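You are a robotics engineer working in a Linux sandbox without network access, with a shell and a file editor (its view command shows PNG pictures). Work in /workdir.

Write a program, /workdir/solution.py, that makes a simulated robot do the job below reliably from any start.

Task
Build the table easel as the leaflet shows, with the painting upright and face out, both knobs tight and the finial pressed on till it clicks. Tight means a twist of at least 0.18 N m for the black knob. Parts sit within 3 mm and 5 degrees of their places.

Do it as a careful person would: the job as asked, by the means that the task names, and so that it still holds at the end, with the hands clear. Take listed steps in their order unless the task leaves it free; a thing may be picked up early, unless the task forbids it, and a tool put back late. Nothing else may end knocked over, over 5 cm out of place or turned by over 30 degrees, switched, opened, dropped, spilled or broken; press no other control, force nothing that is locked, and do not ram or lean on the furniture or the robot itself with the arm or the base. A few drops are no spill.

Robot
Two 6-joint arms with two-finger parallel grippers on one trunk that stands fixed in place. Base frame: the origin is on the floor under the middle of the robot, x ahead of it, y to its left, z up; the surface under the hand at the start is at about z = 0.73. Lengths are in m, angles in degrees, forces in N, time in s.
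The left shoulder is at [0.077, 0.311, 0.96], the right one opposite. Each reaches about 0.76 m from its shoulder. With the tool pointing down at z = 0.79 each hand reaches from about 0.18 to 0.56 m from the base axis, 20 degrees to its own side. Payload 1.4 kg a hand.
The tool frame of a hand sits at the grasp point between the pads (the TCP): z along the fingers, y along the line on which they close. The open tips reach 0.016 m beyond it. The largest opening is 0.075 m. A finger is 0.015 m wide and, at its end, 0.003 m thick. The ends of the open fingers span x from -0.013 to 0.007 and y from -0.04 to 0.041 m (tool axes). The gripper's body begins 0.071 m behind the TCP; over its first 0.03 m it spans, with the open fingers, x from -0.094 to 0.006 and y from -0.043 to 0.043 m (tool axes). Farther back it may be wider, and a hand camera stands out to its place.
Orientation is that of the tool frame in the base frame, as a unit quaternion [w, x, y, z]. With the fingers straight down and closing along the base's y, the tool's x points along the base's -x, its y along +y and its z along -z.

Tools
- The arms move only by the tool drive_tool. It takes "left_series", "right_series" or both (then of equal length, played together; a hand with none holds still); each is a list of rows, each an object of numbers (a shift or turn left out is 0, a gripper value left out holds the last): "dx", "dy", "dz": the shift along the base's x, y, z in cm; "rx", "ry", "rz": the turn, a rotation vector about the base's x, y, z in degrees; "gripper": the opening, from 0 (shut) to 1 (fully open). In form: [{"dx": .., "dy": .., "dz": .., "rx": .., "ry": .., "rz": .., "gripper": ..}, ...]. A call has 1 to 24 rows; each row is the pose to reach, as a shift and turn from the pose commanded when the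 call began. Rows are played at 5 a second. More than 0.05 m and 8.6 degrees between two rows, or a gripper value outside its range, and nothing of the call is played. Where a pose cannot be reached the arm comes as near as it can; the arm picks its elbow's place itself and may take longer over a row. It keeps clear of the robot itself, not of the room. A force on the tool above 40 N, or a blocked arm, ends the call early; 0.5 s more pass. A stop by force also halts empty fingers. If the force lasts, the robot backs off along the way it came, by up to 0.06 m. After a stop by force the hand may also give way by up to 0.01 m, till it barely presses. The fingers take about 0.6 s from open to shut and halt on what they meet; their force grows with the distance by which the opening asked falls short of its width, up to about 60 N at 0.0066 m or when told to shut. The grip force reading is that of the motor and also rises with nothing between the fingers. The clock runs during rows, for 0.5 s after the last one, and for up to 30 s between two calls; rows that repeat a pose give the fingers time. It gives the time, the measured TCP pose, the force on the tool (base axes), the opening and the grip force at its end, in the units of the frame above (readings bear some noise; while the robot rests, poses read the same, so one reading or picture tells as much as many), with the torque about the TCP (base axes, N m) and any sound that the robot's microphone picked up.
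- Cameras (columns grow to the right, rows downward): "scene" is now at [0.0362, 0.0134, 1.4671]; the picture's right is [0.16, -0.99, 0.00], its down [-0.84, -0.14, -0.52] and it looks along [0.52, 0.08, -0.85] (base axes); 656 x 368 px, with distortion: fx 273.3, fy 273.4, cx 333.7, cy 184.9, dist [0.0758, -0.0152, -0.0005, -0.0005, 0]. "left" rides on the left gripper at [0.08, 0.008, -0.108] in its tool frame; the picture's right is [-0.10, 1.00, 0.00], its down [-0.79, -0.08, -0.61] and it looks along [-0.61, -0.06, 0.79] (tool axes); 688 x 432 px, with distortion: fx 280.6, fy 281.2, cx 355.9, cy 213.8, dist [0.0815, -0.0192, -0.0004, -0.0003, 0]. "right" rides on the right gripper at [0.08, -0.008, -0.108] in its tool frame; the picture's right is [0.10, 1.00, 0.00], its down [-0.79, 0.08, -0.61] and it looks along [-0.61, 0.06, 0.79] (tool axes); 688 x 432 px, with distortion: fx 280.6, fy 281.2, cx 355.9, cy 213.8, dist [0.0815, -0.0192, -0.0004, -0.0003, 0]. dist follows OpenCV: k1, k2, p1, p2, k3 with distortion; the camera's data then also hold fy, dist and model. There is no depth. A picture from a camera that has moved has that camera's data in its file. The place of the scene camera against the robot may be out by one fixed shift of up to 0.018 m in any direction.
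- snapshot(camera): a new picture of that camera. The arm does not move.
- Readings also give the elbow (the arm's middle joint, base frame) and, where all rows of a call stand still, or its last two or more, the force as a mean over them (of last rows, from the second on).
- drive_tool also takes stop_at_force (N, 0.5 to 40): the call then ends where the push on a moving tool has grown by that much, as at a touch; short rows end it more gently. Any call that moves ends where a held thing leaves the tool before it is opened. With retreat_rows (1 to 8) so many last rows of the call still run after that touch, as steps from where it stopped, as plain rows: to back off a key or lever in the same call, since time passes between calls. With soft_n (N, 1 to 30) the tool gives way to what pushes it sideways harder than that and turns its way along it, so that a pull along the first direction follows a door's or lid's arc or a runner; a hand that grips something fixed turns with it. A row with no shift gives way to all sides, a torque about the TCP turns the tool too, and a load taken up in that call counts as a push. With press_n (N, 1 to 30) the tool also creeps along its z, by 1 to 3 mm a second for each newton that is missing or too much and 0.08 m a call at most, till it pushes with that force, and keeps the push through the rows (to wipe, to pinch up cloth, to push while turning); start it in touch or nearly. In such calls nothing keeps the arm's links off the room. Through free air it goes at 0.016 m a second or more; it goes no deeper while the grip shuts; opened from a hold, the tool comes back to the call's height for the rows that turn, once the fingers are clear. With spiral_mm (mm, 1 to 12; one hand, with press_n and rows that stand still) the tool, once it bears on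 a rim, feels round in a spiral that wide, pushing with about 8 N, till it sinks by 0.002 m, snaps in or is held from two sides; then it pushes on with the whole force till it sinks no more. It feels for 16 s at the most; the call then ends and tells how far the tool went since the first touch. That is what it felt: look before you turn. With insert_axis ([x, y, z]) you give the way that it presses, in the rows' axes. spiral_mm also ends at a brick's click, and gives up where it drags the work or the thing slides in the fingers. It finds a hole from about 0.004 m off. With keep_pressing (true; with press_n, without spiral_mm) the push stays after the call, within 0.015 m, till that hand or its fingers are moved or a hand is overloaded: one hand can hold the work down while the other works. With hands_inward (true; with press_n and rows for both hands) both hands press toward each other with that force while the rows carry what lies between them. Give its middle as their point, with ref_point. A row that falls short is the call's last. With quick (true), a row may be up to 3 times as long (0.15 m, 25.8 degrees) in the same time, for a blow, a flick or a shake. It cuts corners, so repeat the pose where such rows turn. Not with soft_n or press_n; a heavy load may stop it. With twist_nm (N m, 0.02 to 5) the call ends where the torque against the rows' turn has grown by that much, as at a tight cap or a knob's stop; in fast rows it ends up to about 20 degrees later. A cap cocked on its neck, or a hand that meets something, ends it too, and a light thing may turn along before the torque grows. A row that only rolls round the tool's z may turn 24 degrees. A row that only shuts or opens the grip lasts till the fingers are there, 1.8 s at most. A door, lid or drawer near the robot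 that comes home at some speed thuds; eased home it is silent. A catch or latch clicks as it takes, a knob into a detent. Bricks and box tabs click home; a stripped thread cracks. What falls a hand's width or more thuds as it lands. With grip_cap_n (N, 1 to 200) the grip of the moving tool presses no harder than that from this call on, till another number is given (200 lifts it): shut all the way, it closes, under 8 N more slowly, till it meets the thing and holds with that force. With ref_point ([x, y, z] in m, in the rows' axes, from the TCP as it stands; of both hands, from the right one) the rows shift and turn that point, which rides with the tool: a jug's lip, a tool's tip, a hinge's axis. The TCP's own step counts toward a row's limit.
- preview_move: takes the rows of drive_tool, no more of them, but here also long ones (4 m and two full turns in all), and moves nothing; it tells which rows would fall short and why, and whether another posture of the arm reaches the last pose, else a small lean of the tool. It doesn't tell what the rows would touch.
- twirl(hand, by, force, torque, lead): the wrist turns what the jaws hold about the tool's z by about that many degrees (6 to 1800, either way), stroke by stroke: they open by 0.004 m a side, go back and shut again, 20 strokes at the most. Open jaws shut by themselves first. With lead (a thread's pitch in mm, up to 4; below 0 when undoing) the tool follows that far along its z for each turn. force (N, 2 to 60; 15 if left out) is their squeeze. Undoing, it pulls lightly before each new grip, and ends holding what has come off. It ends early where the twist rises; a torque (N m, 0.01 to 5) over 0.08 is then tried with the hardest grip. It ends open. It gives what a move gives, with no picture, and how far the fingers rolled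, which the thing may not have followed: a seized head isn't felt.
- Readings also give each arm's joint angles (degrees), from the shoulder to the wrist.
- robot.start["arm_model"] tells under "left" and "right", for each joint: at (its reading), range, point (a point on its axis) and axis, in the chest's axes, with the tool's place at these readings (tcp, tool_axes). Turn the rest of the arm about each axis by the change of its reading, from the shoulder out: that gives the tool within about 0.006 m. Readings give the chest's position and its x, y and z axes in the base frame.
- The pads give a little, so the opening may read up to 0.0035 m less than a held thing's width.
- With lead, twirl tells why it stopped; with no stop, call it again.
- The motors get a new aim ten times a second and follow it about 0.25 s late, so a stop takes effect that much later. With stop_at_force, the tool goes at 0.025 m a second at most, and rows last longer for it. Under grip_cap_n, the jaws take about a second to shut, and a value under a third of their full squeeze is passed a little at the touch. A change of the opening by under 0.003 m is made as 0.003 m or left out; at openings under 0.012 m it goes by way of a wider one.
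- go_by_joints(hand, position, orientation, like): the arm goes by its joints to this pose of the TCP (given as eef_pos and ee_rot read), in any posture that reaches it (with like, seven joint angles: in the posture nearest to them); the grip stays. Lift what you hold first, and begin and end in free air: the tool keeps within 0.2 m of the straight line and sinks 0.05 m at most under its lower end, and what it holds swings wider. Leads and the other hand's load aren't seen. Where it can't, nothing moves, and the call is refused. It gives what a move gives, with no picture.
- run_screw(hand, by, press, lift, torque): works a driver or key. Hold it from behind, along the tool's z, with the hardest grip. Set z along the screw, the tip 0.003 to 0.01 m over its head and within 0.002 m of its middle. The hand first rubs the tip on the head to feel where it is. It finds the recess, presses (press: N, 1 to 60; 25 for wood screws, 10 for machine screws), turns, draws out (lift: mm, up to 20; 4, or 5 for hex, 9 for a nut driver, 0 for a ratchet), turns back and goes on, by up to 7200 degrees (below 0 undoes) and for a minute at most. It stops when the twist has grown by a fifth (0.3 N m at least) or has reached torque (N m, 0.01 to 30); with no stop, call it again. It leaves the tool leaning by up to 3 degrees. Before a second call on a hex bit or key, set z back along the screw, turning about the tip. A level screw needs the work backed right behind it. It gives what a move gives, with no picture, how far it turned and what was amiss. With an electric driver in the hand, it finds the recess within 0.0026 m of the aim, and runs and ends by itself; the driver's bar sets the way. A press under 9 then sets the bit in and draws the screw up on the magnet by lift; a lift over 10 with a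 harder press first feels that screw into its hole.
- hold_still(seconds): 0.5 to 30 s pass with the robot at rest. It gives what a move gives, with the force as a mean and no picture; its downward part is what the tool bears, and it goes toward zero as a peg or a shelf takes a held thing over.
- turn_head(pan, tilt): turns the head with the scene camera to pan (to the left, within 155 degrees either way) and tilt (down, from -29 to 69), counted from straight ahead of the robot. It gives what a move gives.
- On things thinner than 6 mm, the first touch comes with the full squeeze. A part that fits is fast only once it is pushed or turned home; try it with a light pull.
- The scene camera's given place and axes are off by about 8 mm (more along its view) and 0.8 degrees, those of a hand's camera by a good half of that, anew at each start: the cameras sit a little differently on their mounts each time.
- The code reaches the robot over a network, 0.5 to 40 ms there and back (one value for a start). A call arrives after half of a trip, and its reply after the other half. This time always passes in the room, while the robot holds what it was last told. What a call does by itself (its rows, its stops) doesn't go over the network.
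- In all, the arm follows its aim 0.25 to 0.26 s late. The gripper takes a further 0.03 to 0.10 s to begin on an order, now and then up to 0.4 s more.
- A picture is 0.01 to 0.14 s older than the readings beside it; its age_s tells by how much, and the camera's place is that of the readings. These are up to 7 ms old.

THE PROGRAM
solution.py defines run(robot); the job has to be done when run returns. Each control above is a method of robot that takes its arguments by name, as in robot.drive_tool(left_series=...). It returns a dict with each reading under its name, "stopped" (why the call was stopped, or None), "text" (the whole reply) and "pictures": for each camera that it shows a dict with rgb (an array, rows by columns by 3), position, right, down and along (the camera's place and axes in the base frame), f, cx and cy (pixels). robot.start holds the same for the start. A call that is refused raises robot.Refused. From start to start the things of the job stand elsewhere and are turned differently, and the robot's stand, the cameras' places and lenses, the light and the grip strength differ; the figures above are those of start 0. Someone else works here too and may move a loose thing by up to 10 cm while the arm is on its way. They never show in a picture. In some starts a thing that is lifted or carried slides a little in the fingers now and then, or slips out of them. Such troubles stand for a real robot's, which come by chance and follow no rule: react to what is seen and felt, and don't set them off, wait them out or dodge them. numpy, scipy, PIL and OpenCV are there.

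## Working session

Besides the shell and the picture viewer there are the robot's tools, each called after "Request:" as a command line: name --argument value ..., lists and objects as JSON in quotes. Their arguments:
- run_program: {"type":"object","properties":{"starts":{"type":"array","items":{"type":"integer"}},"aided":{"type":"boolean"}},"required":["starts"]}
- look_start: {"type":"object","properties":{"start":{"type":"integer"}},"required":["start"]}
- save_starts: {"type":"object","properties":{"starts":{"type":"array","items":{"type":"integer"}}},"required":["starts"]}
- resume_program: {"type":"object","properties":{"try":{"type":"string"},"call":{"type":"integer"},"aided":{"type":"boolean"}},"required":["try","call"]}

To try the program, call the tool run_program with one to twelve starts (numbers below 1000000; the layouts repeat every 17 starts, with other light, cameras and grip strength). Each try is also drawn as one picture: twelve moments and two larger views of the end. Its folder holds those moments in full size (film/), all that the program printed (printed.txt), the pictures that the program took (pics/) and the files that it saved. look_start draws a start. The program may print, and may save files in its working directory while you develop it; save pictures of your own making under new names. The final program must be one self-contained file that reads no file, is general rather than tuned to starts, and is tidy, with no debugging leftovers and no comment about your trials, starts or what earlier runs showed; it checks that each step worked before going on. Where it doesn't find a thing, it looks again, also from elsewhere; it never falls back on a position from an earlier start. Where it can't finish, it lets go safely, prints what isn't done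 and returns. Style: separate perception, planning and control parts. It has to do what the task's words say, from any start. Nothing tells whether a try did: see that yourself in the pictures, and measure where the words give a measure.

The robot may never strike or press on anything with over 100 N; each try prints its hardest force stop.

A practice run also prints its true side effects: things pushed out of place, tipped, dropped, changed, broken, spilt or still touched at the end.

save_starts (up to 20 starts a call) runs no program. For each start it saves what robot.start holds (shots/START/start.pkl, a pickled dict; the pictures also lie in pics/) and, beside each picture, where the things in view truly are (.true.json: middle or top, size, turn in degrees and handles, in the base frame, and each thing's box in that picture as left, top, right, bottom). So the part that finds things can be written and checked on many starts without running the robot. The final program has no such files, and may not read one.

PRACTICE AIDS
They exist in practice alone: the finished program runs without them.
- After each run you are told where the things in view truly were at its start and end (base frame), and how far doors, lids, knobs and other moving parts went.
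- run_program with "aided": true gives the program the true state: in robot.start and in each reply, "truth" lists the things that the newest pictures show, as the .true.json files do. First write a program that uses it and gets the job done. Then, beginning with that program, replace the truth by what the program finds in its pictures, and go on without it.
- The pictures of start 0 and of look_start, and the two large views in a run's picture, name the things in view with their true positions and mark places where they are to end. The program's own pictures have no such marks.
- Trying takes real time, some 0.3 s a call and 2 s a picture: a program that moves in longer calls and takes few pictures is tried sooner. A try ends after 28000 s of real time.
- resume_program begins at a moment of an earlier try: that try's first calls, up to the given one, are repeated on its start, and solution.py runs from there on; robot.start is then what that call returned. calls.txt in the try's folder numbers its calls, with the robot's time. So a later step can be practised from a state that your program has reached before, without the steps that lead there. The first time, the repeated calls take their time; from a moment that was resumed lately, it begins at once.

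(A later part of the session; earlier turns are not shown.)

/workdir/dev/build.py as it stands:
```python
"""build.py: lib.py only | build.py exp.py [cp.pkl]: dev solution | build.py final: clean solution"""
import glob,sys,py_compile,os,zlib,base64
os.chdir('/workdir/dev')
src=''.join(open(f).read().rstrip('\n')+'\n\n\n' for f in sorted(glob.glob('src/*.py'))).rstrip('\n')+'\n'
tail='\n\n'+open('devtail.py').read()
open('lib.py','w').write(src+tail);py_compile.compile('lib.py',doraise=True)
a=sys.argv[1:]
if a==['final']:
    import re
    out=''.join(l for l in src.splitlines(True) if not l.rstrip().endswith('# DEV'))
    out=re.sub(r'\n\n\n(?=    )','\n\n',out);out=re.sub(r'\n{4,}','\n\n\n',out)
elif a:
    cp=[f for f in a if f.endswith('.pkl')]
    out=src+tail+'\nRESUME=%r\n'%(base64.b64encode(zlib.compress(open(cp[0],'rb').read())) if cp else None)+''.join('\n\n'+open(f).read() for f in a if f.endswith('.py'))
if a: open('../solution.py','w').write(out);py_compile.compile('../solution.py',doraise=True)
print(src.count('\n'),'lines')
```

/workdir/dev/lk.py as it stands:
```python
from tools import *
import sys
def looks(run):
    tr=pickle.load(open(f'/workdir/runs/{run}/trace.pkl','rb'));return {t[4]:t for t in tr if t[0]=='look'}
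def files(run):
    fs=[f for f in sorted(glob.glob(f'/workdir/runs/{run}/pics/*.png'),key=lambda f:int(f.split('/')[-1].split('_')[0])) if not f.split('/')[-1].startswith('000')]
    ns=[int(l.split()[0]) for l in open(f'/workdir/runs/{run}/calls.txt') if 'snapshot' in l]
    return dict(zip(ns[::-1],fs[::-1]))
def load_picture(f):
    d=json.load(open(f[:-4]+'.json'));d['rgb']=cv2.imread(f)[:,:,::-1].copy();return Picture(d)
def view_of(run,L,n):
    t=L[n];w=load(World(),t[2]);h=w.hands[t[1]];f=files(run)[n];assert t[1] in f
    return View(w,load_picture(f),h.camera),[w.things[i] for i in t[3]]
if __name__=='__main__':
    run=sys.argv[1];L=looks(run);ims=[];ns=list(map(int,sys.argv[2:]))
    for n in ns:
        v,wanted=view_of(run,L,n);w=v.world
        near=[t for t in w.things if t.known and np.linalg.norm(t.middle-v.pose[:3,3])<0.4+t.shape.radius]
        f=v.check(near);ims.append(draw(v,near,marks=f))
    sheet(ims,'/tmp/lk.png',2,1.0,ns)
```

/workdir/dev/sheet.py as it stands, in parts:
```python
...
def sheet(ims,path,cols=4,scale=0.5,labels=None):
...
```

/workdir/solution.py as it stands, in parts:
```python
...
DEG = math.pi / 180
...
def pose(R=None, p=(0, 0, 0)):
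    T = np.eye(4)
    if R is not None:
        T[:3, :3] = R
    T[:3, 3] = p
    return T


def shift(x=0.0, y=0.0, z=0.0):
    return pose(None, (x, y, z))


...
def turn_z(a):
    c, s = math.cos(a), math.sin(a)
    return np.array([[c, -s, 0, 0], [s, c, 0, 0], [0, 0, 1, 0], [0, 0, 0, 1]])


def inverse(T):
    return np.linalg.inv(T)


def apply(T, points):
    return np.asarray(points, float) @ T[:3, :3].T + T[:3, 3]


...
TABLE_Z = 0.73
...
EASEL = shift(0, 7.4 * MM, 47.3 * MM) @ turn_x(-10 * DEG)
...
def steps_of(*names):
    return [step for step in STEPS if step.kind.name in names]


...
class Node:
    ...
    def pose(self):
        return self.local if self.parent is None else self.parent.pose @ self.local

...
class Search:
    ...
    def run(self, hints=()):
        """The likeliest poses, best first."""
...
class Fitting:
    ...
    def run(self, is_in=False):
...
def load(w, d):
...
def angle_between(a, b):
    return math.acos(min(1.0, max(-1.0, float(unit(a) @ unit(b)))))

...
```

```bash
cd /workdir/dev; python build.py final; python lint.py | grep -v "UNDEFINED .* top"; awk 'length>135' ../solution.py | wc -l; cp ../solution.py /tmp/final_v2.py; md5sum ../solution.py; cd ..; python -c "import solution"
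```

```text
4162 lines
0
a111c4f63cbf7415745632e822636245  ../solution.py
```

Request:
run_program --starts '[106,107,108,109]'

```text
start 106: the program ran to its end; ended at 2161 s after 1136 calls; force stops 0; side effects: none; picture: runs/045_start106/film.png
truly, at the start (base frame, m): easel base middle [0.475, -0.034, 0.756], turned -74.0 degrees; easel upright middle [0.516, 0.144, 0.752], turned -95.0 degrees; stop peg middle [0.433, -0.209, 0.749], turned -90.0 degrees; brass collar middle [0.378, -0.316, 0.737], turned 0.0 degrees; easel upright middle [0.52, 0.198, 0.752], turned -95.0 degrees; stop peg middle [0.433, -0.259, 0.749], turned -90.0 degrees; easel mast middle [0.526, 0.254, 0.752], turned -95.0 degrees; easel ledge middle [0.494, 0.398, 0.754], turned -8.0 degrees; top rail middle [0.525, 0.317, 0.751], turned -5.0 degrees; landscape painting middle [0.533, -0.409, 0.791], turned 180.0 degrees; canvas holder middle [0.63, -0.239, 0.746], turned 90.0 degrees; black knob middle [0.588, -0.324, 0.744], turned -165.0 degrees; black knob middle [0.374, -0.23, 0.741], turned 128.0 degrees; walnut finial middle [0.574, -0.227, 0.747], turned -167.0 degrees; shipping label middle [0.383, 0.561, 0.805], turned -90.0 degrees; label feeder middle [0.409, 0.561, 0.767], turned -90.0 degrees
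truly, at the end (base frame, m): easel base middle [0.395, -0.029, 0.756], turned -180.0 degrees; easel upright middle [0.33, -0.054, 0.869], turned -180.0 degrees; stop peg middle [0.461, -0.041, 0.799], turned 178.0 degrees; brass collar middle [0.329, -0.074, 0.98], turned 156.0 degrees; easel upright middle [0.461, -0.053, 0.869], turned -180.0 degrees; easel mast middle [0.395, -0.054, 0.87], turned -180.0 degrees; easel ledge middle [0.395, -0.036, 0.815], turned -180.0 degrees; top rail middle [0.395, -0.072, 0.968], turned 0.0 degrees; landscape painting middle [0.395, -0.038, 0.874], turned -180.0 degrees; canvas holder middle [0.395, -0.057, 0.931], turned -180.0 degrees; black knob middle [0.461, -0.075, 0.992], turned -44.0 degrees; black knob middle [0.33, -0.076, 0.992], turned -118.0 degrees; walnut finial middle [0.395, -0.079, 1.001], turned -126.0 degrees; shipping label middle [0.383, 0.561, 0.805], turned -90.0 degrees; label feeder middle [0.409, 0.561, 0.767], turned -90.0 degrees; red team shirt middle [0.516, -0.589, 0.765], its own corners (two of the hem, then the upper outer ends) [[0.436, -0.583, 0.732], [0.515, -0.563, 0.731], [0.534, -0.687, 0.731], [0.456, -0.516, 0.733]], the middle of its top edge [0.608, -0.641, 0.732], 18% lying open
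The easel is built.

start 107: the program ran to its end; ended at 2273 s after 1095 calls; force stops 0; side effects: none; picture: runs/045_start107/film.png
truly, at the start (base frame, m): easel base middle [0.504, 0.07, 0.756], turned -80.0 degrees; easel upright middle [0.538, 0.233, 0.752], turned -90.0 degrees; stop peg middle [0.418, -0.125, 0.749], turned -86.0 degrees; brass collar middle [0.507, -0.149, 0.74], turned 88.0 degrees; easel upright middle [0.538, 0.287, 0.752], turned -90.0 degrees; stop peg middle [0.421, -0.175, 0.749], turned -86.0 degrees; brass collar middle [0.375, -0.22, 0.739], turned 72.0 degrees; easel mast middle [0.539, 0.343, 0.752], turned -90.0 degrees; easel ledge middle [0.515, 0.529, 0.751], turned -157.0 degrees; top rail middle [0.544, 0.421, 0.751], turned 178.0 degrees; landscape painting middle [0.53, -0.318, 0.791], turned -176.0 degrees; canvas holder middle [0.616, -0.142, 0.746], turned 94.0 degrees; black knob middle [0.529, -0.233, 0.744], turned -28.0 degrees; black knob middle [0.402, -0.357, 0.744], turned 174.0 degrees; walnut finial middle [0.593, -0.281, 0.747], turned -126.0 degrees; shipping label middle [0.383, 0.661, 0.805], turned -90.0 degrees
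truly, at the end (base frame, m): easel base middle [0.449, 0.042, 0.756], turned 146.0 degrees; easel upright middle [0.489, -0.015, 0.869], turned -34.0 degrees; stop peg middle [0.496, -0.005, 0.799], turned -36.0 degrees; brass collar middle [0.478, -0.033, 0.979], turned 127.0 degrees; easel upright middle [0.38, 0.058, 0.869], turned -34.0 degrees; stop peg middle [0.388, 0.069, 0.799], turned 144.0 degrees; easel mast middle [0.435, 0.021, 0.87], turned -34.0 degrees; easel ledge middle [0.445, 0.036, 0.815], turned 146.0 degrees; top rail middle [0.425, 0.006, 0.968], turned 146.0 degrees; landscape painting middle [0.444, 0.034, 0.874], turned 146.0 degrees; canvas holder middle [0.433, 0.018, 0.931], turned 146.0 degrees; black knob middle [0.476, -0.034, 0.992], turned 57.0 degrees; black knob middle [0.368, 0.039, 0.992], turned -10.0 degrees; walnut finial middle [0.421, 0.0, 1.001], turned -132.0 degrees; shipping label middle [0.383, 0.661, 0.805], turned -90.0 degrees; red team shirt middle [0.516, -0.489, 0.765], its own corners (two of the hem, then the upper outer ends) [[0.436, -0.483, 0.732], [0.515, -0.463, 0.731], [0.534, -0.587, 0.731], [0.456, -0.416, 0.733]], the middle of its top edge [0.608, -0.541, 0.732], 18% lying open
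finial: the finial may have tipped over on the table
The easel is built.

start 108: the program ran to its end; ended at 1998 s after 967 calls; force stops 0; side effects: none; picture: runs/045_start108/film.png
truly, at the start (base frame, m): easel base middle [0.554, 0.102, 0.756], turned 2.0 degrees; easel upright middle [0.449, 0.248, 0.752], turned -91.0 degrees; stop peg middle [0.483, -0.109, 0.749], turned -90.0 degrees; brass collar middle [0.426, -0.156, 0.734], turned 117.0 degrees; easel upright middle [0.449, 0.302, 0.752], turned -91.0 degrees; stop peg middle [0.483, -0.159, 0.749], turned -90.0 degrees; brass collar middle [0.468, -0.269, 0.74], turned 82.0 degrees; easel mast middle [0.451, 0.358, 0.752], turned -91.0 degrees; easel ledge middle [0.447, 0.496, 0.754], turned -1.0 degrees; top rail middle [0.446, 0.421, 0.751], turned -1.0 degrees; landscape painting middle [0.583, -0.309, 0.791], turned 180.0 degrees; canvas holder middle [0.68, -0.139, 0.746], turned 90.0 degrees; black knob middle [0.466, -0.34, 0.744], turned 161.0 degrees; black knob middle [0.629, -0.22, 0.744], turned 46.0 degrees; walnut finial middle [0.502, -0.207, 0.747], turned 116.0 degrees; red team shirt middle [0.566, -0.489, 0.765], its own corners (two of the hem, then the upper outer ends) [[0.486, -0.483, 0.732], [0.565, -0.463, 0.731], [0.584, -0.587, 0.731], [0.506, -0.416, 0.733]], the middle of its top edge [0.658, -0.541, 0.732], 18% lying open
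truly, at the end (base frame, m): easel base middle [0.392, 0.057, 0.756], turned -180.0 degrees; easel upright middle [0.327, 0.032, 0.869], turned -180.0 degrees; stop peg middle [0.458, 0.045, 0.799], turned -174.0 degrees; easel upright middle [0.458, 0.032, 0.869], turned -180.0 degrees; brass collar middle [0.458, 0.011, 0.979], turned 169.0 degrees; easel mast middle [0.392, 0.032, 0.87], turned -180.0 degrees; easel ledge middle [0.393, 0.05, 0.815], turned 180.0 degrees; top rail middle [0.392, 0.013, 0.968], turned 0.0 degrees; landscape painting middle [0.392, 0.048, 0.874], turned 180.0 degrees; canvas holder middle [0.392, 0.028, 0.93], turned -180.0 degrees; black knob middle [0.327, 0.01, 0.992], turned -127.0 degrees; black knob middle [0.458, 0.01, 0.992], turned 104.0 degrees; walnut finial middle [0.392, 0.007, 1.001], turned -106.0 degrees; ribbed parts board middle [0.445, 0.376, 0.737], turned -91.0 degrees; shipping label middle [0.433, 0.661, 0.805], turned -90.0 degrees; red team shirt middle [0.566, -0.489, 0.765], its own corners (two of the hem, then the upper outer ends) [[0.486, -0.483, 0.732], [0.565, -0.463, 0.731], [0.584, -0.587, 0.731], [0.506, -0.416, 0.733]], the middle of its top edge [0.658, -0.541, 0.732], 18% lying open
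left knob: the right arm did not get where it was sent
The easel is built.

start 109: the program ran to its end; ended at 2278 s after 1071 calls; force stops 0; side effects: none; picture: runs/045_start109/film.png
truly, at the start (base frame, m): easel base middle [0.513, 0.111, 0.756], turned 6.0 degrees; easel upright middle [0.53, 0.244, 0.752], turned -90.0 degrees; stop peg middle [0.433, -0.109, 0.749], turned -90.0 degrees; brass collar middle [0.374, -0.106, 0.734], turned 118.0 degrees; easel upright middle [0.53, 0.298, 0.752], turned -90.0 degrees; stop peg middle [0.433, -0.159, 0.749], turned -90.0 degrees; brass collar middle [0.466, -0.346, 0.74], turned 149.0 degrees; easel mast middle [0.531, 0.354, 0.752], turned -90.0 degrees; easel ledge middle [0.467, 0.509, 0.753], turned -166.0 degrees; top rail middle [0.525, 0.417, 0.751], turned 0.0 degrees; landscape painting middle [0.533, -0.309, 0.791], turned 180.0 degrees; canvas holder middle [0.63, -0.139, 0.746], turned 90.0 degrees; black knob middle [0.417, -0.199, 0.744], turned 11.0 degrees; black knob middle [0.6, -0.226, 0.744], turned -96.0 degrees; walnut finial middle [0.54, -0.274, 0.747], turned 177.0 degrees; red team shirt middle [0.516, -0.489, 0.765], its own corners (two of the hem, then the upper outer ends) [[0.436, -0.483, 0.732], [0.515, -0.463, 0.731], [0.534, -0.587, 0.731], [0.456, -0.416, 0.733]], the middle of its top edge [0.608, -0.541, 0.732], 18% lying open
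truly, at the end (base frame, m): easel base middle [0.377, 0.091, 0.756], turned 166.0 degrees; easel upright middle [0.435, 0.051, 0.869], turned 166.0 degrees; stop peg middle [0.438, 0.062, 0.799], turned 151.0 degrees; easel upright middle [0.307, 0.082, 0.869], turned 166.0 degrees; stop peg middle [0.31, 0.094, 0.799], turned 164.0 degrees; easel mast middle [0.371, 0.066, 0.87], turned 166.0 degrees; easel ledge middle [0.376, 0.084, 0.815], turned 166.0 degrees; top rail middle [0.367, 0.048, 0.968], turned -14.0 degrees; landscape painting middle [0.376, 0.081, 0.874], turned 166.0 degrees; canvas holder middle [0.371, 0.062, 0.931], turned 166.0 degrees; black knob middle [0.302, 0.06, 0.992], turned 175.0 degrees; black knob middle [0.429, 0.029, 0.992], turned -19.0 degrees; walnut finial middle [0.365, 0.042, 1.001], turned -158.0 degrees; shipping label middle [0.383, 0.661, 0.805], turned -90.0 degrees; red team shirt middle [0.516, -0.489, 0.765], its own corners (two of the hem, then the upper outer ends) [[0.436, -0.483, 0.732], [0.515, -0.463, 0.731], [0.534, -0.587, 0.731], [0.456, -0.416, 0.733]], the middle of its top edge [0.608, -0.541, 0.732], 18% lying open; label feeder middle [0.409, 0.661, 0.767], turned -90.0 degrees
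base: the mast was not found
base: the base is not where it was
painting: the painting slipped out of the fingers
The easel is built.
```

```bash
cd /workdir/dev; cp ../solution.py /tmp/keep.py; cat > fin.py <<'EOF'
from lk import *
ims=[];tags=[]
for a in sys.argv[1:]:
    run,*v=a.split(',');x,y,h=map(float,v);B=shift(x,y,TABLE_Z)@turn_z(h*DEG)@EASEL;F=files(run);ns=sorted(F)[-26:]
    for st in steps_of('collar'):
        c=apply(B@st.place,st.kind.shape.middle);cand=[]
        for n in ns:
            if 'scene' in F[n]: continue
            d=json.load(open(F[n][:-4]+'.json'));C=pose(np.c_[d['right'],d['down'],d['along']],d['position']);l=apply(inverse(C),c)
            if l[2]<0.05: continue
            px=np.array([d['cx'],d['cy']])+d['f']*l[:2]/l[2]*(1+0.08*(l[:2]@l[:2])/l[2]**2)
            if not(25<px[0]<660 and 15<px[1]<260): continue
            el=abs(90-angle_between(C[:3,3]-c,B[:3,2])/DEG);cand.append((el+100*np.linalg.norm(l),n,px,np.linalg.norm(l)))
        cand.sort(key=lambda t:t[0])
        for k in range(2):
            if k>=len(cand): ims.append(np.zeros((300,300,3),np.uint8));tags.append('');continue
            _,n,px,dist=cand[k];z=-300/(281*0.11/dist);M=np.array([[z,0,150-z*px[0]],[0,z,150-z*px[1]]])
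            ims.append(cv2.warpAffine(cv2.imread(F[n]),M,(300,300),flags=cv2.INTER_CUBIC));tags.append(f'{run[-3:]} {st.name[0]} {n}')
sheet(ims,'/tmp/lk.png',4,1.0,tags)
EOF
python fin.py 045_start106,0.395,-0.029,180 045_start107,0.449,0.042,146 045_start108,0.392,0.057,180 045_start109,0.377,0.091,166
```

```text
(no output)
```

View /tmp/lk.png

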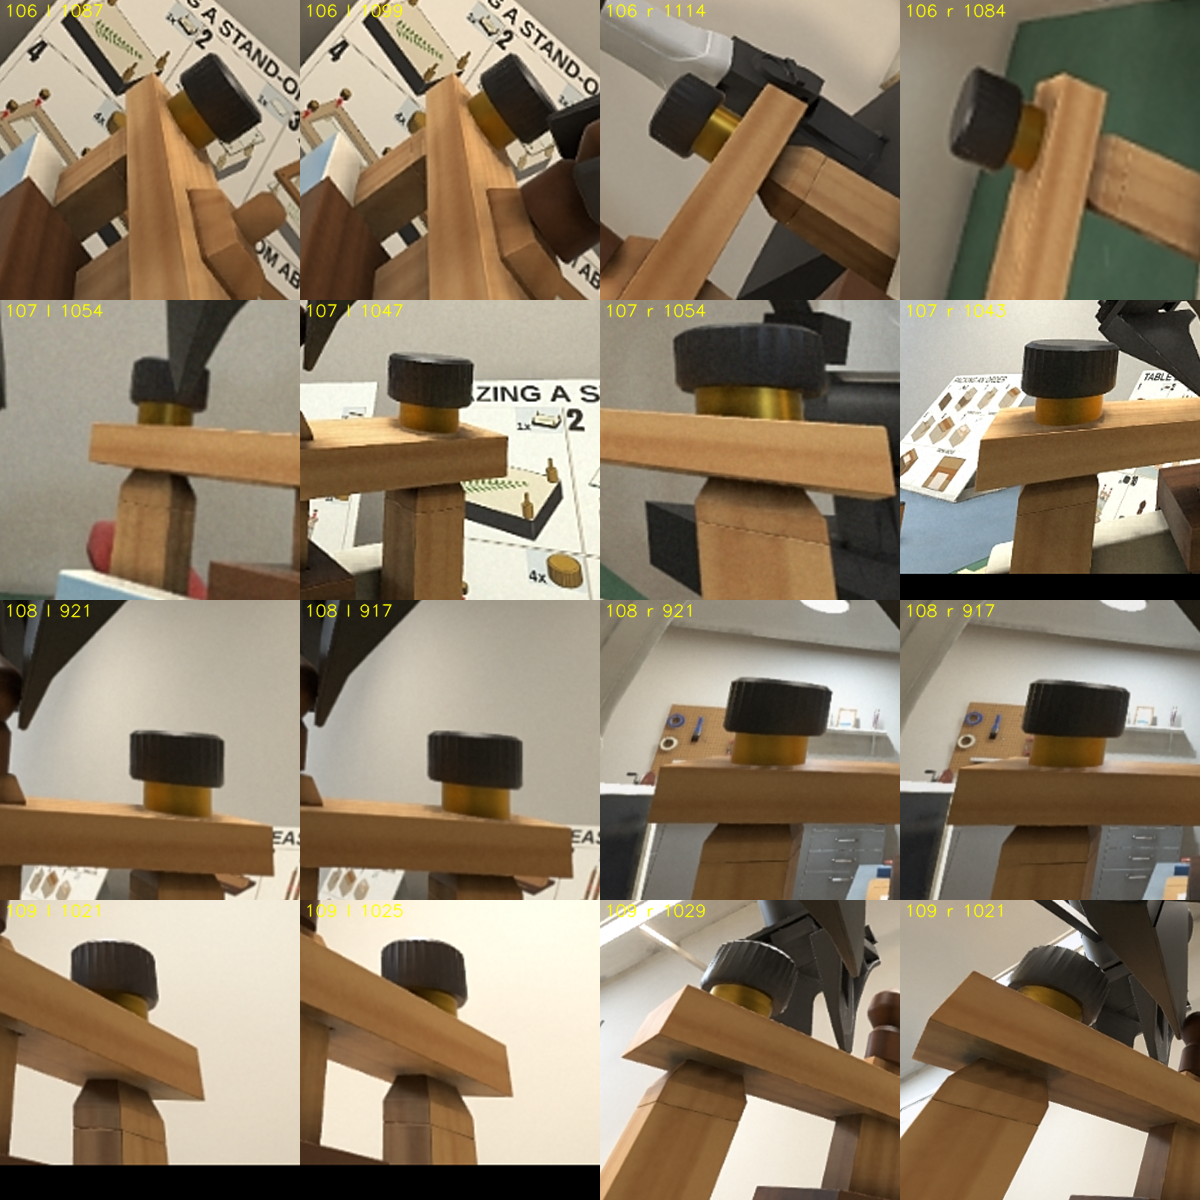

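```bash
cd /workdir/dev; python fin.py 043_start103,0.359,0.058,177 043_start104,0.421,0.023,180 043_start105,0.329,0.151,-168; python -c "
import cv2;im=cv2.imread('/tmp/lk.png');cv2.imwrite('/tmp/lk2.png',cv2.resize(im,None,fx=0.6,fy=0.6,interpolation=cv2.INTER_AREA))"; cat > fin2.py <<'EOF'
from lk import *
ims=[];tags=[]
for a in sys.argv[1:]:
    run,*v=a.split(',');x,y,h=map(float,v);B=shift(x,y,TABLE_Z)@turn_z(h*DEG)@EASEL;F=files(run);ns=sorted(F)[-70:]
    st=steps_of('painting')[0];c=apply(B@st.place,st.kind.shape.middle);cand=[]
    for i,n in enumerate(ns):
        if 'scene' in F[n]: continue
        d=json.load(open(F[n][:-4]+'.json'));C=pose(np.c_[d['right'],d['down'],d['along']],d['position']);l=apply(inverse(C),c)
        if l[2]<0.05: continue
        px=np.array([d['cx'],d['cy']])+d['f']*l[:2]/l[2]
        if not(40<px[0]<650 and 20<px[1]<300): continue
        cand.append((angle_between(C[:3,3]-c,-B[:3,1])/DEG+(px[1]>200 and 200<px[0]<520)*25-0.1*i,n))
    n=min(cand)[1];ims.append(cv2.imread(F[n])[::-1,::-1].copy());tags.append(f'{run[-3:]} {n}')
sheet(ims,'/tmp/lk.png',4 if len(ims)>4 else 2,0.6,tags)
EOF
python fin2.py 043_start103,0.359,0.058,177 043_start104,0.421,0.023,180 043_start105,0.329,0.151,-168 045_start106,0.395,-0.029,180 045_start107,0.449,0.042,146 045_start108,0.392,0.057,180 045_start109,0.377,0.091,166
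```

```text
(no output)
```

View /tmp/lk2.png

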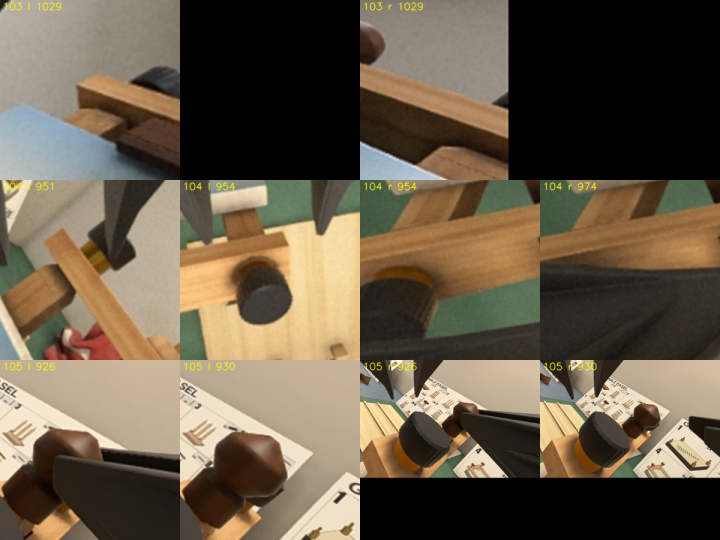

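View /tmp/lk.png

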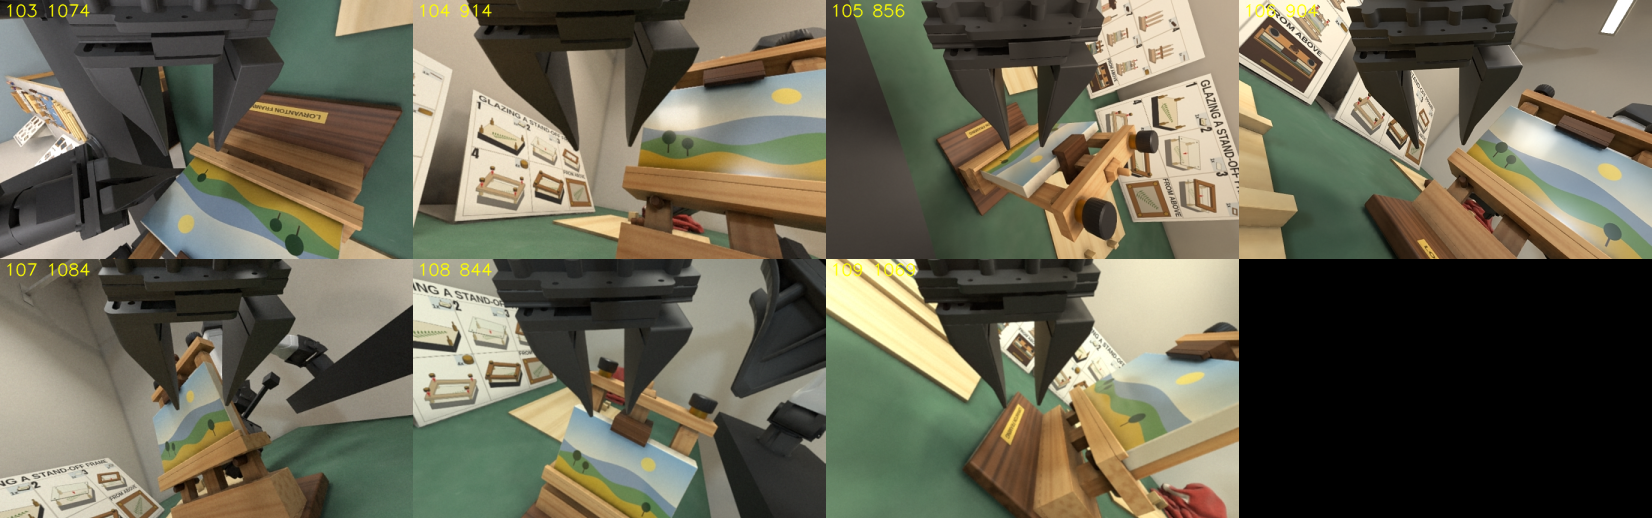

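```bash
cd /workdir; md5sum solution.py /tmp/final_v2.py
```

```text
a111c4f63cbf7415745632e822636245  solution.py
a111c4f63cbf7415745632e822636245  /tmp/final_v2.py
```

Request:
run_program --starts '[110,111,112,113]'

```text
start 110: the program ran to its end; ended at 2303 s after 1133 calls; force stops 0; side effects: none; picture: runs/046_start110/film.png
truly, at the start (base frame, m): easel base middle [0.454, 0.078, 0.756], turned -86.0 degrees; easel upright middle [0.551, 0.234, 0.752], turned -95.0 degrees; stop peg middle [0.429, -0.101, 0.749], turned -93.0 degrees; brass collar middle [0.546, -0.258, 0.74], turned -66.0 degrees; easel upright middle [0.556, 0.288, 0.752], turned -95.0 degrees; stop peg middle [0.426, -0.15, 0.749], turned -93.0 degrees; brass collar middle [0.4, -0.275, 0.74], turned 33.0 degrees; easel mast middle [0.562, 0.343, 0.752], turned -95.0 degrees; easel ledge middle [0.615, 0.541, 0.75], turned -51.0 degrees; top rail middle [0.561, 0.407, 0.751], turned -5.0 degrees; landscape painting middle [0.519, -0.305, 0.791], turned 177.0 degrees; canvas holder middle [0.624, -0.14, 0.746], turned 87.0 degrees; black knob middle [0.467, -0.256, 0.744], turned 7.0 degrees; black knob middle [0.406, -0.19, 0.744], turned 98.0 degrees; walnut finial middle [0.4, -0.324, 0.747], turned -121.0 degrees; shipping label middle [0.383, 0.661, 0.805], turned -90.0 degrees
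truly, at the end (base frame, m): easel base middle [0.4, 0.059, 0.756], turned -169.0 degrees; easel upright middle [0.47, 0.048, 0.869], turned -169.0 degrees; stop peg middle [0.467, 0.06, 0.799], turned -162.0 degrees; easel upright middle [0.341, 0.022, 0.869], turned -169.0 degrees; stop peg middle [0.338, 0.035, 0.799], turned -4.0 degrees; easel mast middle [0.405, 0.035, 0.87], turned -169.0 degrees; easel ledge middle [0.402, 0.053, 0.815], turned -169.0 degrees; top rail middle [0.408, 0.016, 0.968], turned 11.0 degrees; landscape painting middle [0.401, 0.05, 0.874], turned -169.0 degrees; canvas holder middle [0.406, 0.031, 0.931], turned -169.0 degrees; black knob middle [0.345, 0.0, 0.992], turned 107.0 degrees; black knob middle [0.474, 0.026, 0.992], turned -131.0 degrees; walnut finial middle [0.41, 0.011, 1.001], turned -141.0 degrees; shipping label middle [0.383, 0.661, 0.805], turned -90.0 degrees; red team shirt middle [0.516, -0.489, 0.765], its own corners (two of the hem, then the upper outer ends) [[0.436, -0.483, 0.732], [0.515, -0.463, 0.731], [0.534, -0.587, 0.731], [0.456, -0.416, 0.733]], the middle of its top edge [0.608, -0.541, 0.732], 18% lying open; label feeder middle [0.409, 0.661, 0.767], turned -90.0 degrees
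ledge: the ledge had to be pushed within reach
ledge: the ledge had to be pushed within reach
ledge: the ledge had to be pushed within reach
ledge: the ledge seems to be out of reach
The easel is built.

start 111: the program ran to its end; ended at 2055 s after 1005 calls; force stops 0; side effects: none; picture: runs/046_start111/film.png
truly, at the start (base frame, m): easel base middle [0.48, -0.126, 0.756], turned -93.0 degrees; easel upright middle [0.567, 0.021, 0.752], turned -91.0 degrees; stop peg middle [0.43, -0.297, 0.749], turned -91.0 degrees; brass collar middle [0.553, -0.558, 0.734], turned 30.0 degrees; easel upright middle [0.568, 0.075, 0.752], turned -91.0 degrees; stop peg middle [0.429, -0.347, 0.749], turned -91.0 degrees; brass collar middle [0.419, -0.454, 0.74], turned -176.0 degrees; easel mast middle [0.57, 0.131, 0.752], turned -91.0 degrees; easel ledge middle [0.567, 0.326, 0.749], turned 168.0 degrees; top rail middle [0.628, 0.186, 0.75], turned -6.0 degrees; landscape painting middle [0.527, -0.499, 0.791], turned 179.0 degrees; canvas holder middle [0.627, -0.33, 0.746], turned 89.0 degrees; black knob middle [0.416, -0.394, 0.744], turned 115.0 degrees; black knob middle [0.492, -0.407, 0.744], turned -26.0 degrees; walnut finial middle [0.551, -0.379, 0.747], turned 33.0 degrees; shipping label middle [0.383, 0.461, 0.805], turned -90.0 degrees
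truly, at the end (base frame, m): easel base middle [0.325, -0.088, 0.756], turned 144.0 degrees; easel upright middle [0.364, -0.147, 0.869], turned 143.0 degrees; stop peg middle [0.372, -0.136, 0.799], turned -35.0 degrees; brass collar middle [0.245, -0.085, 0.98], turned 140.0 degrees; easel upright middle [0.258, -0.069, 0.869], turned -36.0 degrees; brass collar middle [0.352, -0.164, 0.979], turned -167.0 degrees; easel mast middle [0.31, -0.108, 0.87], turned -36.0 degrees; easel ledge middle [0.321, -0.094, 0.815], turned 144.0 degrees; top rail middle [0.299, -0.123, 0.968], turned -36.0 degrees; landscape painting middle [0.32, -0.096, 0.874], turned 144.0 degrees; canvas holder middle [0.307, -0.111, 0.93], turned 144.0 degrees; black knob middle [0.35, -0.165, 0.992], turned -49.0 degrees; black knob middle [0.244, -0.088, 0.992], turned -129.0 degrees; walnut finial middle [0.296, -0.128, 1.001], turned 175.0 degrees; shipping label middle [0.383, 0.461, 0.805], turned -90.0 degrees; label feeder middle [0.409, 0.461, 0.767], turned -90.0 degrees
The easel is built.

start 112: the program ran to its end; ended at 2337 s after 1134 calls; force stops 0; side effects: none; picture: runs/046_start112/film.png
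truly, at the start (base frame, m): easel base middle [0.473, 0.02, 0.756], turned 100.0 degrees; easel upright middle [0.589, 0.195, 0.752], turned -87.0 degrees; stop peg middle [0.483, -0.159, 0.749], turned -90.0 degrees; brass collar middle [0.424, -0.219, 0.734], turned 77.0 degrees; easel upright middle [0.586, 0.249, 0.752], turned -87.0 degrees; stop peg middle [0.483, -0.209, 0.749], turned -90.0 degrees; brass collar middle [0.434, -0.329, 0.739], turned 78.0 degrees; easel mast middle [0.584, 0.305, 0.752], turned -87.0 degrees; easel ledge middle [0.654, 0.487, 0.751], turned -167.0 degrees; top rail middle [0.617, 0.381, 0.751], turned -174.0 degrees; landscape painting middle [0.583, -0.359, 0.791], turned 180.0 degrees; canvas holder middle [0.68, -0.189, 0.746], turned 90.0 degrees; black knob middle [0.608, -0.231, 0.744], turned -62.0 degrees; black knob middle [0.585, -0.296, 0.744], turned -48.0 degrees; walnut finial middle [0.633, -0.319, 0.747], turned 91.0 degrees; fittings board middle [0.583, -0.259, 0.745], turned -90.0 degrees
truly, at the end (base frame, m): easel base middle [0.425, -0.012, 0.756], turned 161.0 degrees; easel upright middle [0.479, -0.056, 0.869], turned -19.0 degrees; stop peg middle [0.483, -0.044, 0.799], turned 147.0 degrees; brass collar middle [0.472, -0.076, 0.979], turned 119.0 degrees; easel upright middle [0.354, -0.014, 0.869], turned -19.0 degrees; stop peg middle [0.358, -0.002, 0.799], turned 155.0 degrees; brass collar middle [0.348, -0.033, 0.979], turned -26.0 degrees; easel mast middle [0.417, -0.035, 0.87], turned 161.0 degrees; easel ledge middle [0.423, -0.018, 0.815], turned 161.0 degrees; top rail middle [0.41, -0.052, 0.968], turned 160.0 degrees; landscape painting middle [0.421, -0.02, 0.874], turned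 161.0 degrees; canvas holder middle [0.416, -0.039, 0.931], turned 161.0 degrees; black knob middle [0.471, -0.078, 0.992], turned 23.0 degrees; black knob middle [0.347, -0.036, 0.992], turned 106.0 degrees; walnut finial middle [0.409, -0.059, 1.001], turned -80.0 degrees; shipping label middle [0.433, 0.611, 0.805], turned -90.0 degrees
ledge: the ledge is not where it was
ledge: no way was found to hold the ledge right
The easel is built.

start 113: the program ran to its end; ended at 2136 s after 1074 calls; force stops 0; side effects: none; picture: runs/046_start113/film.png
truly, at the start (base frame, m): easel base middle [0.544, 0.04, 0.756], turned -88.0 degrees; easel upright middle [0.577, 0.199, 0.752], turned -89.0 degrees; stop peg middle [0.483, -0.159, 0.749], turned -90.0 degrees; brass collar middle [0.54, -0.229, 0.74], turned -132.0 degrees; easel upright middle [0.576, 0.253, 0.752], turned -89.0 degrees; stop peg middle [0.483, -0.209, 0.749], turned -90.0 degrees; brass collar middle [0.56, -0.292, 0.74], turned -147.0 degrees; easel mast middle [0.577, 0.309, 0.752], turned -89.0 degrees; easel ledge middle [0.635, 0.444, 0.753], turned 173.0 degrees; top rail middle [0.57, 0.372, 0.751], turned 1.0 degrees; landscape painting middle [0.583, -0.359, 0.791], turned 180.0 degrees; canvas holder middle [0.68, -0.189, 0.746], turned 90.0 degrees; black knob middle [0.545, -0.407, 0.742], turned -81.0 degrees; black knob middle [0.635, -0.27, 0.744], turned 77.0 degrees; walnut finial middle [0.636, -0.319, 0.747], turned 141.0 degrees; shipping label middle [0.433, 0.611, 0.805], turned -90.0 degrees
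truly, at the end (base frame, m): easel base middle [0.421, 0.034, 0.756], turned 178.0 degrees; easel upright middle [0.355, 0.011, 0.869], turned 178.0 degrees; stop peg middle [0.487, 0.02, 0.799], turned 164.0 degrees; brass collar middle [0.485, -0.013, 0.98], turned -56.0 degrees; easel upright middle [0.486, 0.007, 0.869], turned 178.0 degrees; brass collar middle [0.355, -0.01, 0.979], turned -56.0 degrees; easel mast middle [0.42, 0.009, 0.87], turned 178.0 degrees; easel ledge middle [0.421, 0.027, 0.815], turned 178.0 degrees; top rail middle [0.421, -0.009, 0.968], turned -2.0 degrees; landscape painting middle [0.42, 0.025, 0.874], turned 178.0 degrees; canvas holder middle [0.421, 0.005, 0.931], turned 178.0 degrees; black knob middle [0.485, -0.016, 0.992], turned 74.0 degrees; black knob middle [0.354, -0.012, 0.992], turned -161.0 degrees; walnut finial middle [0.42, -0.016, 1.001], turned 81.0 degrees; shipping label middle [0.433, 0.611, 0.805], turned -90.0 degrees; label feeder middle [0.459, 0.611, 0.767], turned -90.0 degrees
left peg: the left peg does not slide
The easel is built.
```

```bash
cd /workdir/dev; A="046_start110,0.4,0.059,-169 046_start111,0.325,-0.088,144 046_start112,0.425,-0.012,161 046_start113,0.421,0.034,178"; sed -i 's/ns=sorted(F)\[-26:\]/ns=sorted(F)[-45:]/' fin.py; python fin.py 046_start110,0.4,0.059,-169 043_start103,0.359,0.058,177; cp /tmp/lk.png /tmp/lk2.png; python fin2.py $A; python -c "
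import cv2,numpy as np
a=cv2.imread('/tmp/lk.png');b=cv2.imread('/tmp/lk2.png');b=cv2.resize(b,(int(b.shape[1]*a.shape[0]/b.shape[0]),a.shape[0]),interpolation=cv2.INTER_AREA);cv2.imwrite('/tmp/lk.png',np.hstack([a,b]))"
```

```text
(no output)
```

View /tmp/lk.png

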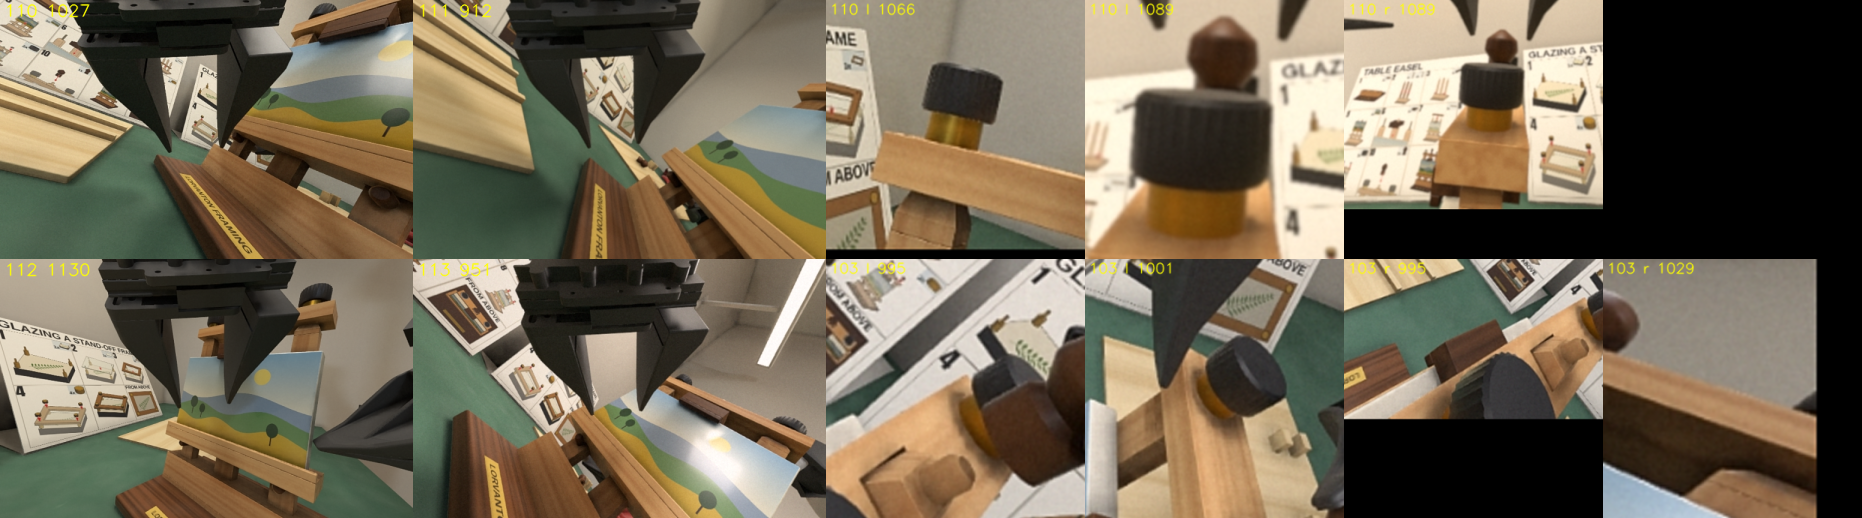

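Request:
run_program --starts '[116,117,118,119]'

```text
start 116: the program ran to its end; ended at 2543 s after 1084 calls; force stops 0; side effects: none; picture: runs/047_start116/film.png
truly, at the start (base frame, m): easel base middle [0.5, 0.068, 0.756], turned -90.0 degrees; easel upright middle [0.562, 0.225, 0.752], turned -88.0 degrees; stop peg middle [0.432, -0.092, 0.749], turned -91.0 degrees; brass collar middle [0.523, -0.228, 0.74], turned -159.0 degrees; easel upright middle [0.561, 0.279, 0.752], turned -88.0 degrees; stop peg middle [0.431, -0.142, 0.749], turned -91.0 degrees; easel mast middle [0.56, 0.335, 0.752], turned -88.0 degrees; easel ledge middle [0.539, 0.5, 0.754], turned -24.0 degrees; top rail middle [0.551, 0.397, 0.751], turned 2.0 degrees; landscape painting middle [0.527, -0.294, 0.791], turned 179.0 degrees; canvas holder middle [0.628, -0.126, 0.746], turned 89.0 degrees; black knob middle [0.387, -0.221, 0.744], turned 134.0 degrees; black knob middle [0.448, -0.358, 0.738], turned 21.0 degrees; walnut finial middle [0.523, -0.167, 0.747], turned 75.0 degrees; shipping label middle [0.383, 0.661, 0.805], turned -90.0 degrees; label feeder middle [0.409, 0.661, 0.767], turned -90.0 degrees
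truly, at the end (base frame, m): easel base middle [0.405, 0.065, 0.756], turned -180.0 degrees; easel upright middle [0.471, 0.042, 0.869], turned 0.0 degrees; stop peg middle [0.471, 0.054, 0.799], turned 170.0 degrees; brass collar middle [0.523, -0.228, 0.74], turned -159.0 degrees; easel upright middle [0.339, 0.041, 0.869], turned -180.0 degrees; stop peg middle [0.339, 0.054, 0.799], turned 179.0 degrees; brass collar middle [0.552, -0.353, 0.734], turned -160.0 degrees; easel mast middle [0.405, 0.04, 0.87], turned -180.0 degrees; easel ledge middle [0.405, 0.059, 0.815], turned -180.0 degrees; top rail middle [0.551, 0.397, 0.751], turned 2.0 degrees; landscape painting middle [0.477, 0.141, 0.752], turned -179.0 degrees; canvas holder middle [0.405, 0.056, 0.832], turned -180.0 degrees; black knob middle [0.387, -0.221, 0.744], turned 134.0 degrees; black knob middle [0.448, -0.358, 0.738], turned 21.0 degrees; walnut finial middle [0.519, -0.165, 0.747], turned 142.0 degrees; shipping label middle [0.383, 0.661, 0.805], turned -90.0 degrees
ledge: the ledge may have tipped over on the table
ledge: the left arm was stopped: out of reach, approached as far as the arm can: row 3 (row 3: the arm would meet the robot's body; short by 0.003 m and 3.0 degrees)
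holder: the holder is not where it was
holder: the holder was not found
holder: the holder was not found
holder: the holder was not found
holder: the holder was not found
holder: the holder was not found
holder: the holder was not found
holder: the holder is not where it was
holder: the left arm was stopped: out of reach, approached as far as the arm can: row 2 (row 2: the arm would meet the robot's body; short by 0.003 m and 2.0 degrees)
holder: the holder was not found
holder: the holder was not found
holder: the holder was not found
Giving up: the holder was not found
Not done: holder, rail, left collar, right collar, left knob, right knob, finial

start 117: the program ran to its end; ended at 2279 s after 1085 calls; force stops 0; side effects: none; picture: runs/047_start117/film.png
truly, at the start (base frame, m): easel base middle [0.391, 0.157, 0.756], turned 13.0 degrees; easel upright middle [0.538, 0.309, 0.752], turned -90.0 degrees; stop peg middle [0.433, -0.009, 0.749], turned -90.0 degrees; brass collar middle [0.539, -0.03, 0.74], turned 0.0 degrees; easel upright middle [0.538, 0.363, 0.752], turned -90.0 degrees; stop peg middle [0.433, -0.059, 0.749], turned -90.0 degrees; brass collar middle [0.38, -0.046, 0.738], turned -57.0 degrees; easel mast middle [0.538, 0.419, 0.752], turned -90.0 degrees; easel ledge middle [0.58, 0.573, 0.754], turned 4.0 degrees; top rail middle [0.633, 0.494, 0.747], turned 177.0 degrees; landscape painting middle [0.533, -0.209, 0.791], turned 180.0 degrees; canvas holder middle [0.63, -0.039, 0.746], turned 90.0 degrees; black knob middle [0.38, -0.249, 0.742], turned -179.0 degrees; black knob middle [0.561, 0.017, 0.744], turned 114.0 degrees; shipping label middle [0.383, 0.761, 0.805], turned -90.0 degrees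; label feeder middle [0.409, 0.761, 0.767], turned -90.0 degrees
truly, at the end (base frame, m): easel base middle [0.383, 0.148, 0.756], turned -169.0 degrees; easel upright middle [0.324, 0.111, 0.869], turned -169.0 degrees; brass collar middle [0.457, 0.116, 0.979], turned 62.0 degrees; easel upright middle [0.453, 0.137, 0.869], turned 11.0 degrees; easel mast middle [0.388, 0.123, 0.87], turned -169.0 degrees; easel ledge middle [0.385, 0.141, 0.815], turned -169.0 degrees; top rail middle [0.392, 0.105, 0.968], turned -169.0 degrees; landscape painting middle [0.383, 0.139, 0.874], turned -169.0 degrees; canvas holder middle [0.389, 0.12, 0.93], turned -169.0 degrees; black knob middle [0.457, 0.114, 0.992], turned -86.0 degrees; black knob middle [0.329, 0.089, 0.992], turned 171.0 degrees; walnut finial middle [0.393, 0.099, 1.001], turned 120.0 degrees; red team shirt middle [0.516, -0.389, 0.765], its own corners (two of the hem, then the upper outer ends) [[0.436, -0.383, 0.732], [0.515, -0.363, 0.731], [0.534, -0.487, 0.731], [0.456, -0.316, 0.733]], the middle of its top edge [0.608, -0.441, 0.732], 18% lying open; ribbed parts board middle [0.543, 0.442, 0.737], turned -92.0 degrees; shipping label middle [0.383, 0.761, 0.805], turned -90.0 degrees; label feeder middle [0.409, 0.761, 0.767], turned -90.0 degrees
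left knob: the knob is not where it was
left knob: the knob is not where it was
The easel is built.

start 118: the program ran to its end; ended at 2124 s after 1025 calls; force stops 0; side effects: none; picture: runs/047_start118/film.png
truly, at the start (base frame, m): easel base middle [0.475, 0.082, 0.756], turned -100.0 degrees; easel upright middle [0.522, 0.249, 0.752], turned -91.0 degrees; stop peg middle [0.413, -0.137, 0.749], turned -83.0 degrees; brass collar middle [0.482, -0.185, 0.74], turned 146.0 degrees; easel upright middle [0.523, 0.303, 0.752], turned -91.0 degrees; stop peg middle [0.419, -0.186, 0.749], turned -83.0 degrees; brass collar middle [0.485, -0.237, 0.74], turned -115.0 degrees; easel mast middle [0.526, 0.359, 0.752], turned -91.0 degrees; easel ledge middle [0.553, 0.525, 0.754], turned 16.0 degrees; top rail middle [0.521, 0.423, 0.751], turned -1.0 degrees; landscape painting middle [0.536, -0.323, 0.791], turned -173.0 degrees; canvas holder middle [0.612, -0.143, 0.746], turned 97.0 degrees; black knob middle [0.55, -0.278, 0.744], turned -160.0 degrees; black knob middle [0.546, -0.099, 0.744], turned 6.0 degrees; walnut finial middle [0.488, -0.299, 0.747], turned -83.0 degrees; shipping label middle [0.383, 0.661, 0.805], turned -90.0 degrees
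truly, at the end (base frame, m): easel base middle [0.428, 0.032, 0.756], turned -168.0 degrees; easel upright middle [0.368, -0.006, 0.869], turned -168.0 degrees; stop peg middle [0.494, 0.035, 0.799], turned -162.0 degrees; easel upright middle [0.497, 0.021, 0.869], turned -168.0 degrees; stop peg middle [0.365, 0.007, 0.799], turned -176.0 degrees; brass collar middle [0.501, 0.0, 0.979], turned -45.0 degrees; easel mast middle [0.433, 0.007, 0.87], turned -168.0 degrees; easel ledge middle [0.429, 0.025, 0.815], turned -169.0 degrees; top rail middle [0.437, -0.011, 0.968], turned 12.0 degrees; landscape painting middle [0.43, 0.023, 0.874], turned -169.0 degrees; canvas holder middle [0.434, 0.003, 0.931], turned -169.0 degrees; black knob middle [0.373, -0.028, 0.992], turned -125.0 degrees; black knob middle [0.501, -0.002, 0.992], turned 29.0 degrees; walnut finial middle [0.438, -0.017, 1.001], turned 134.0 degrees; shipping label middle [0.383, 0.661, 0.805], turned -90.0 degrees; red team shirt middle [0.516, -0.489, 0.765], its own corners (two of the hem, then the upper outer ends) [[0.436, -0.483, 0.732], [0.515, -0.463, 0.731], [0.534, -0.587, 0.731], [0.456, -0.416, 0.733]], the middle of its top edge [0.608, -0.541, 0.732], 18% lying open
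base: the base slipped out of the fingers
left peg: the left peg does not slide
finial: the finial had to be pushed within reach
The easel is built.

start 119: the program ran to its end; ended at 2124 s after 1064 calls; force stops 0; side effects: none; picture: runs/047_start119/film.png
truly, at the start (base frame, m): easel base middle [0.535, 0.11, 0.756], turned -178.0 degrees; easel upright middle [0.531, 0.245, 0.752], turned -91.0 degrees; stop peg middle [0.433, -0.109, 0.749], turned -90.0 degrees; brass collar middle [0.539, -0.242, 0.74], turned -20.0 degrees; easel upright middle [0.532, 0.299, 0.752], turned -91.0 degrees; stop peg middle [0.433, -0.159, 0.749], turned -90.0 degrees; brass collar middle [0.565, -0.194, 0.74], turned -63.0 degrees; easel mast middle [0.534, 0.355, 0.752], turned -91.0 degrees; easel ledge middle [0.539, 0.519, 0.754], turned 26.0 degrees; top rail middle [0.529, 0.418, 0.751], turned -1.0 degrees; landscape painting middle [0.533, -0.309, 0.791], turned 180.0 degrees; canvas holder middle [0.63, -0.139, 0.746], turned 90.0 degrees; black knob middle [0.592, -0.267, 0.744], turned -49.0 degrees; black knob middle [0.436, -0.248, 0.744], turned -159.0 degrees; walnut finial middle [0.399, -0.396, 0.741], turned 69.0 degrees; shipping label middle [0.383, 0.661, 0.805], turned -90.0 degrees
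truly, at the end (base frame, m): easel base middle [0.389, 0.089, 0.756], turned 165.0 degrees; easel upright middle [0.447, 0.049, 0.869], turned 166.0 degrees; stop peg middle [0.323, 0.097, 0.799], turned 165.0 degrees; easel upright middle [0.32, 0.081, 0.869], turned 166.0 degrees; stop peg middle [0.45, 0.061, 0.799], turned 167.0 degrees; easel mast middle [0.383, 0.064, 0.87], turned 166.0 degrees; easel ledge middle [0.388, 0.082, 0.815], turned 165.0 degrees; top rail middle [0.379, 0.047, 0.968], turned -15.0 degrees; landscape painting middle [0.389, 0.08, 0.874], turned 165.0 degrees; canvas holder middle [0.383, 0.061, 0.93], turned 166.0 degrees; black knob middle [0.314, 0.06, 0.992], turned 134.0 degrees; black knob middle [0.441, 0.027, 0.992], turned -26.0 degrees; walnut finial middle [0.377, 0.041, 1.001], turned -81.0 degrees; shipping label middle [0.383, 0.661, 0.805], turned -90.0 degrees; red team shirt middle [0.516, -0.489, 0.765], its own corners (two of the hem, then the upper outer ends) [[0.436, -0.483, 0.732], [0.515, -0.463, 0.731], [0.534, -0.587, 0.731], [0.456, -0.416, 0.733]], the middle of its top edge [0.608, -0.541, 0.732], 18% lying open; label feeder middle [0.409, 0.661, 0.767], turned -90.0 degrees
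left upright: the left arm did not get where it was sent
rail: the rail is not where it was
The easel is built.
```

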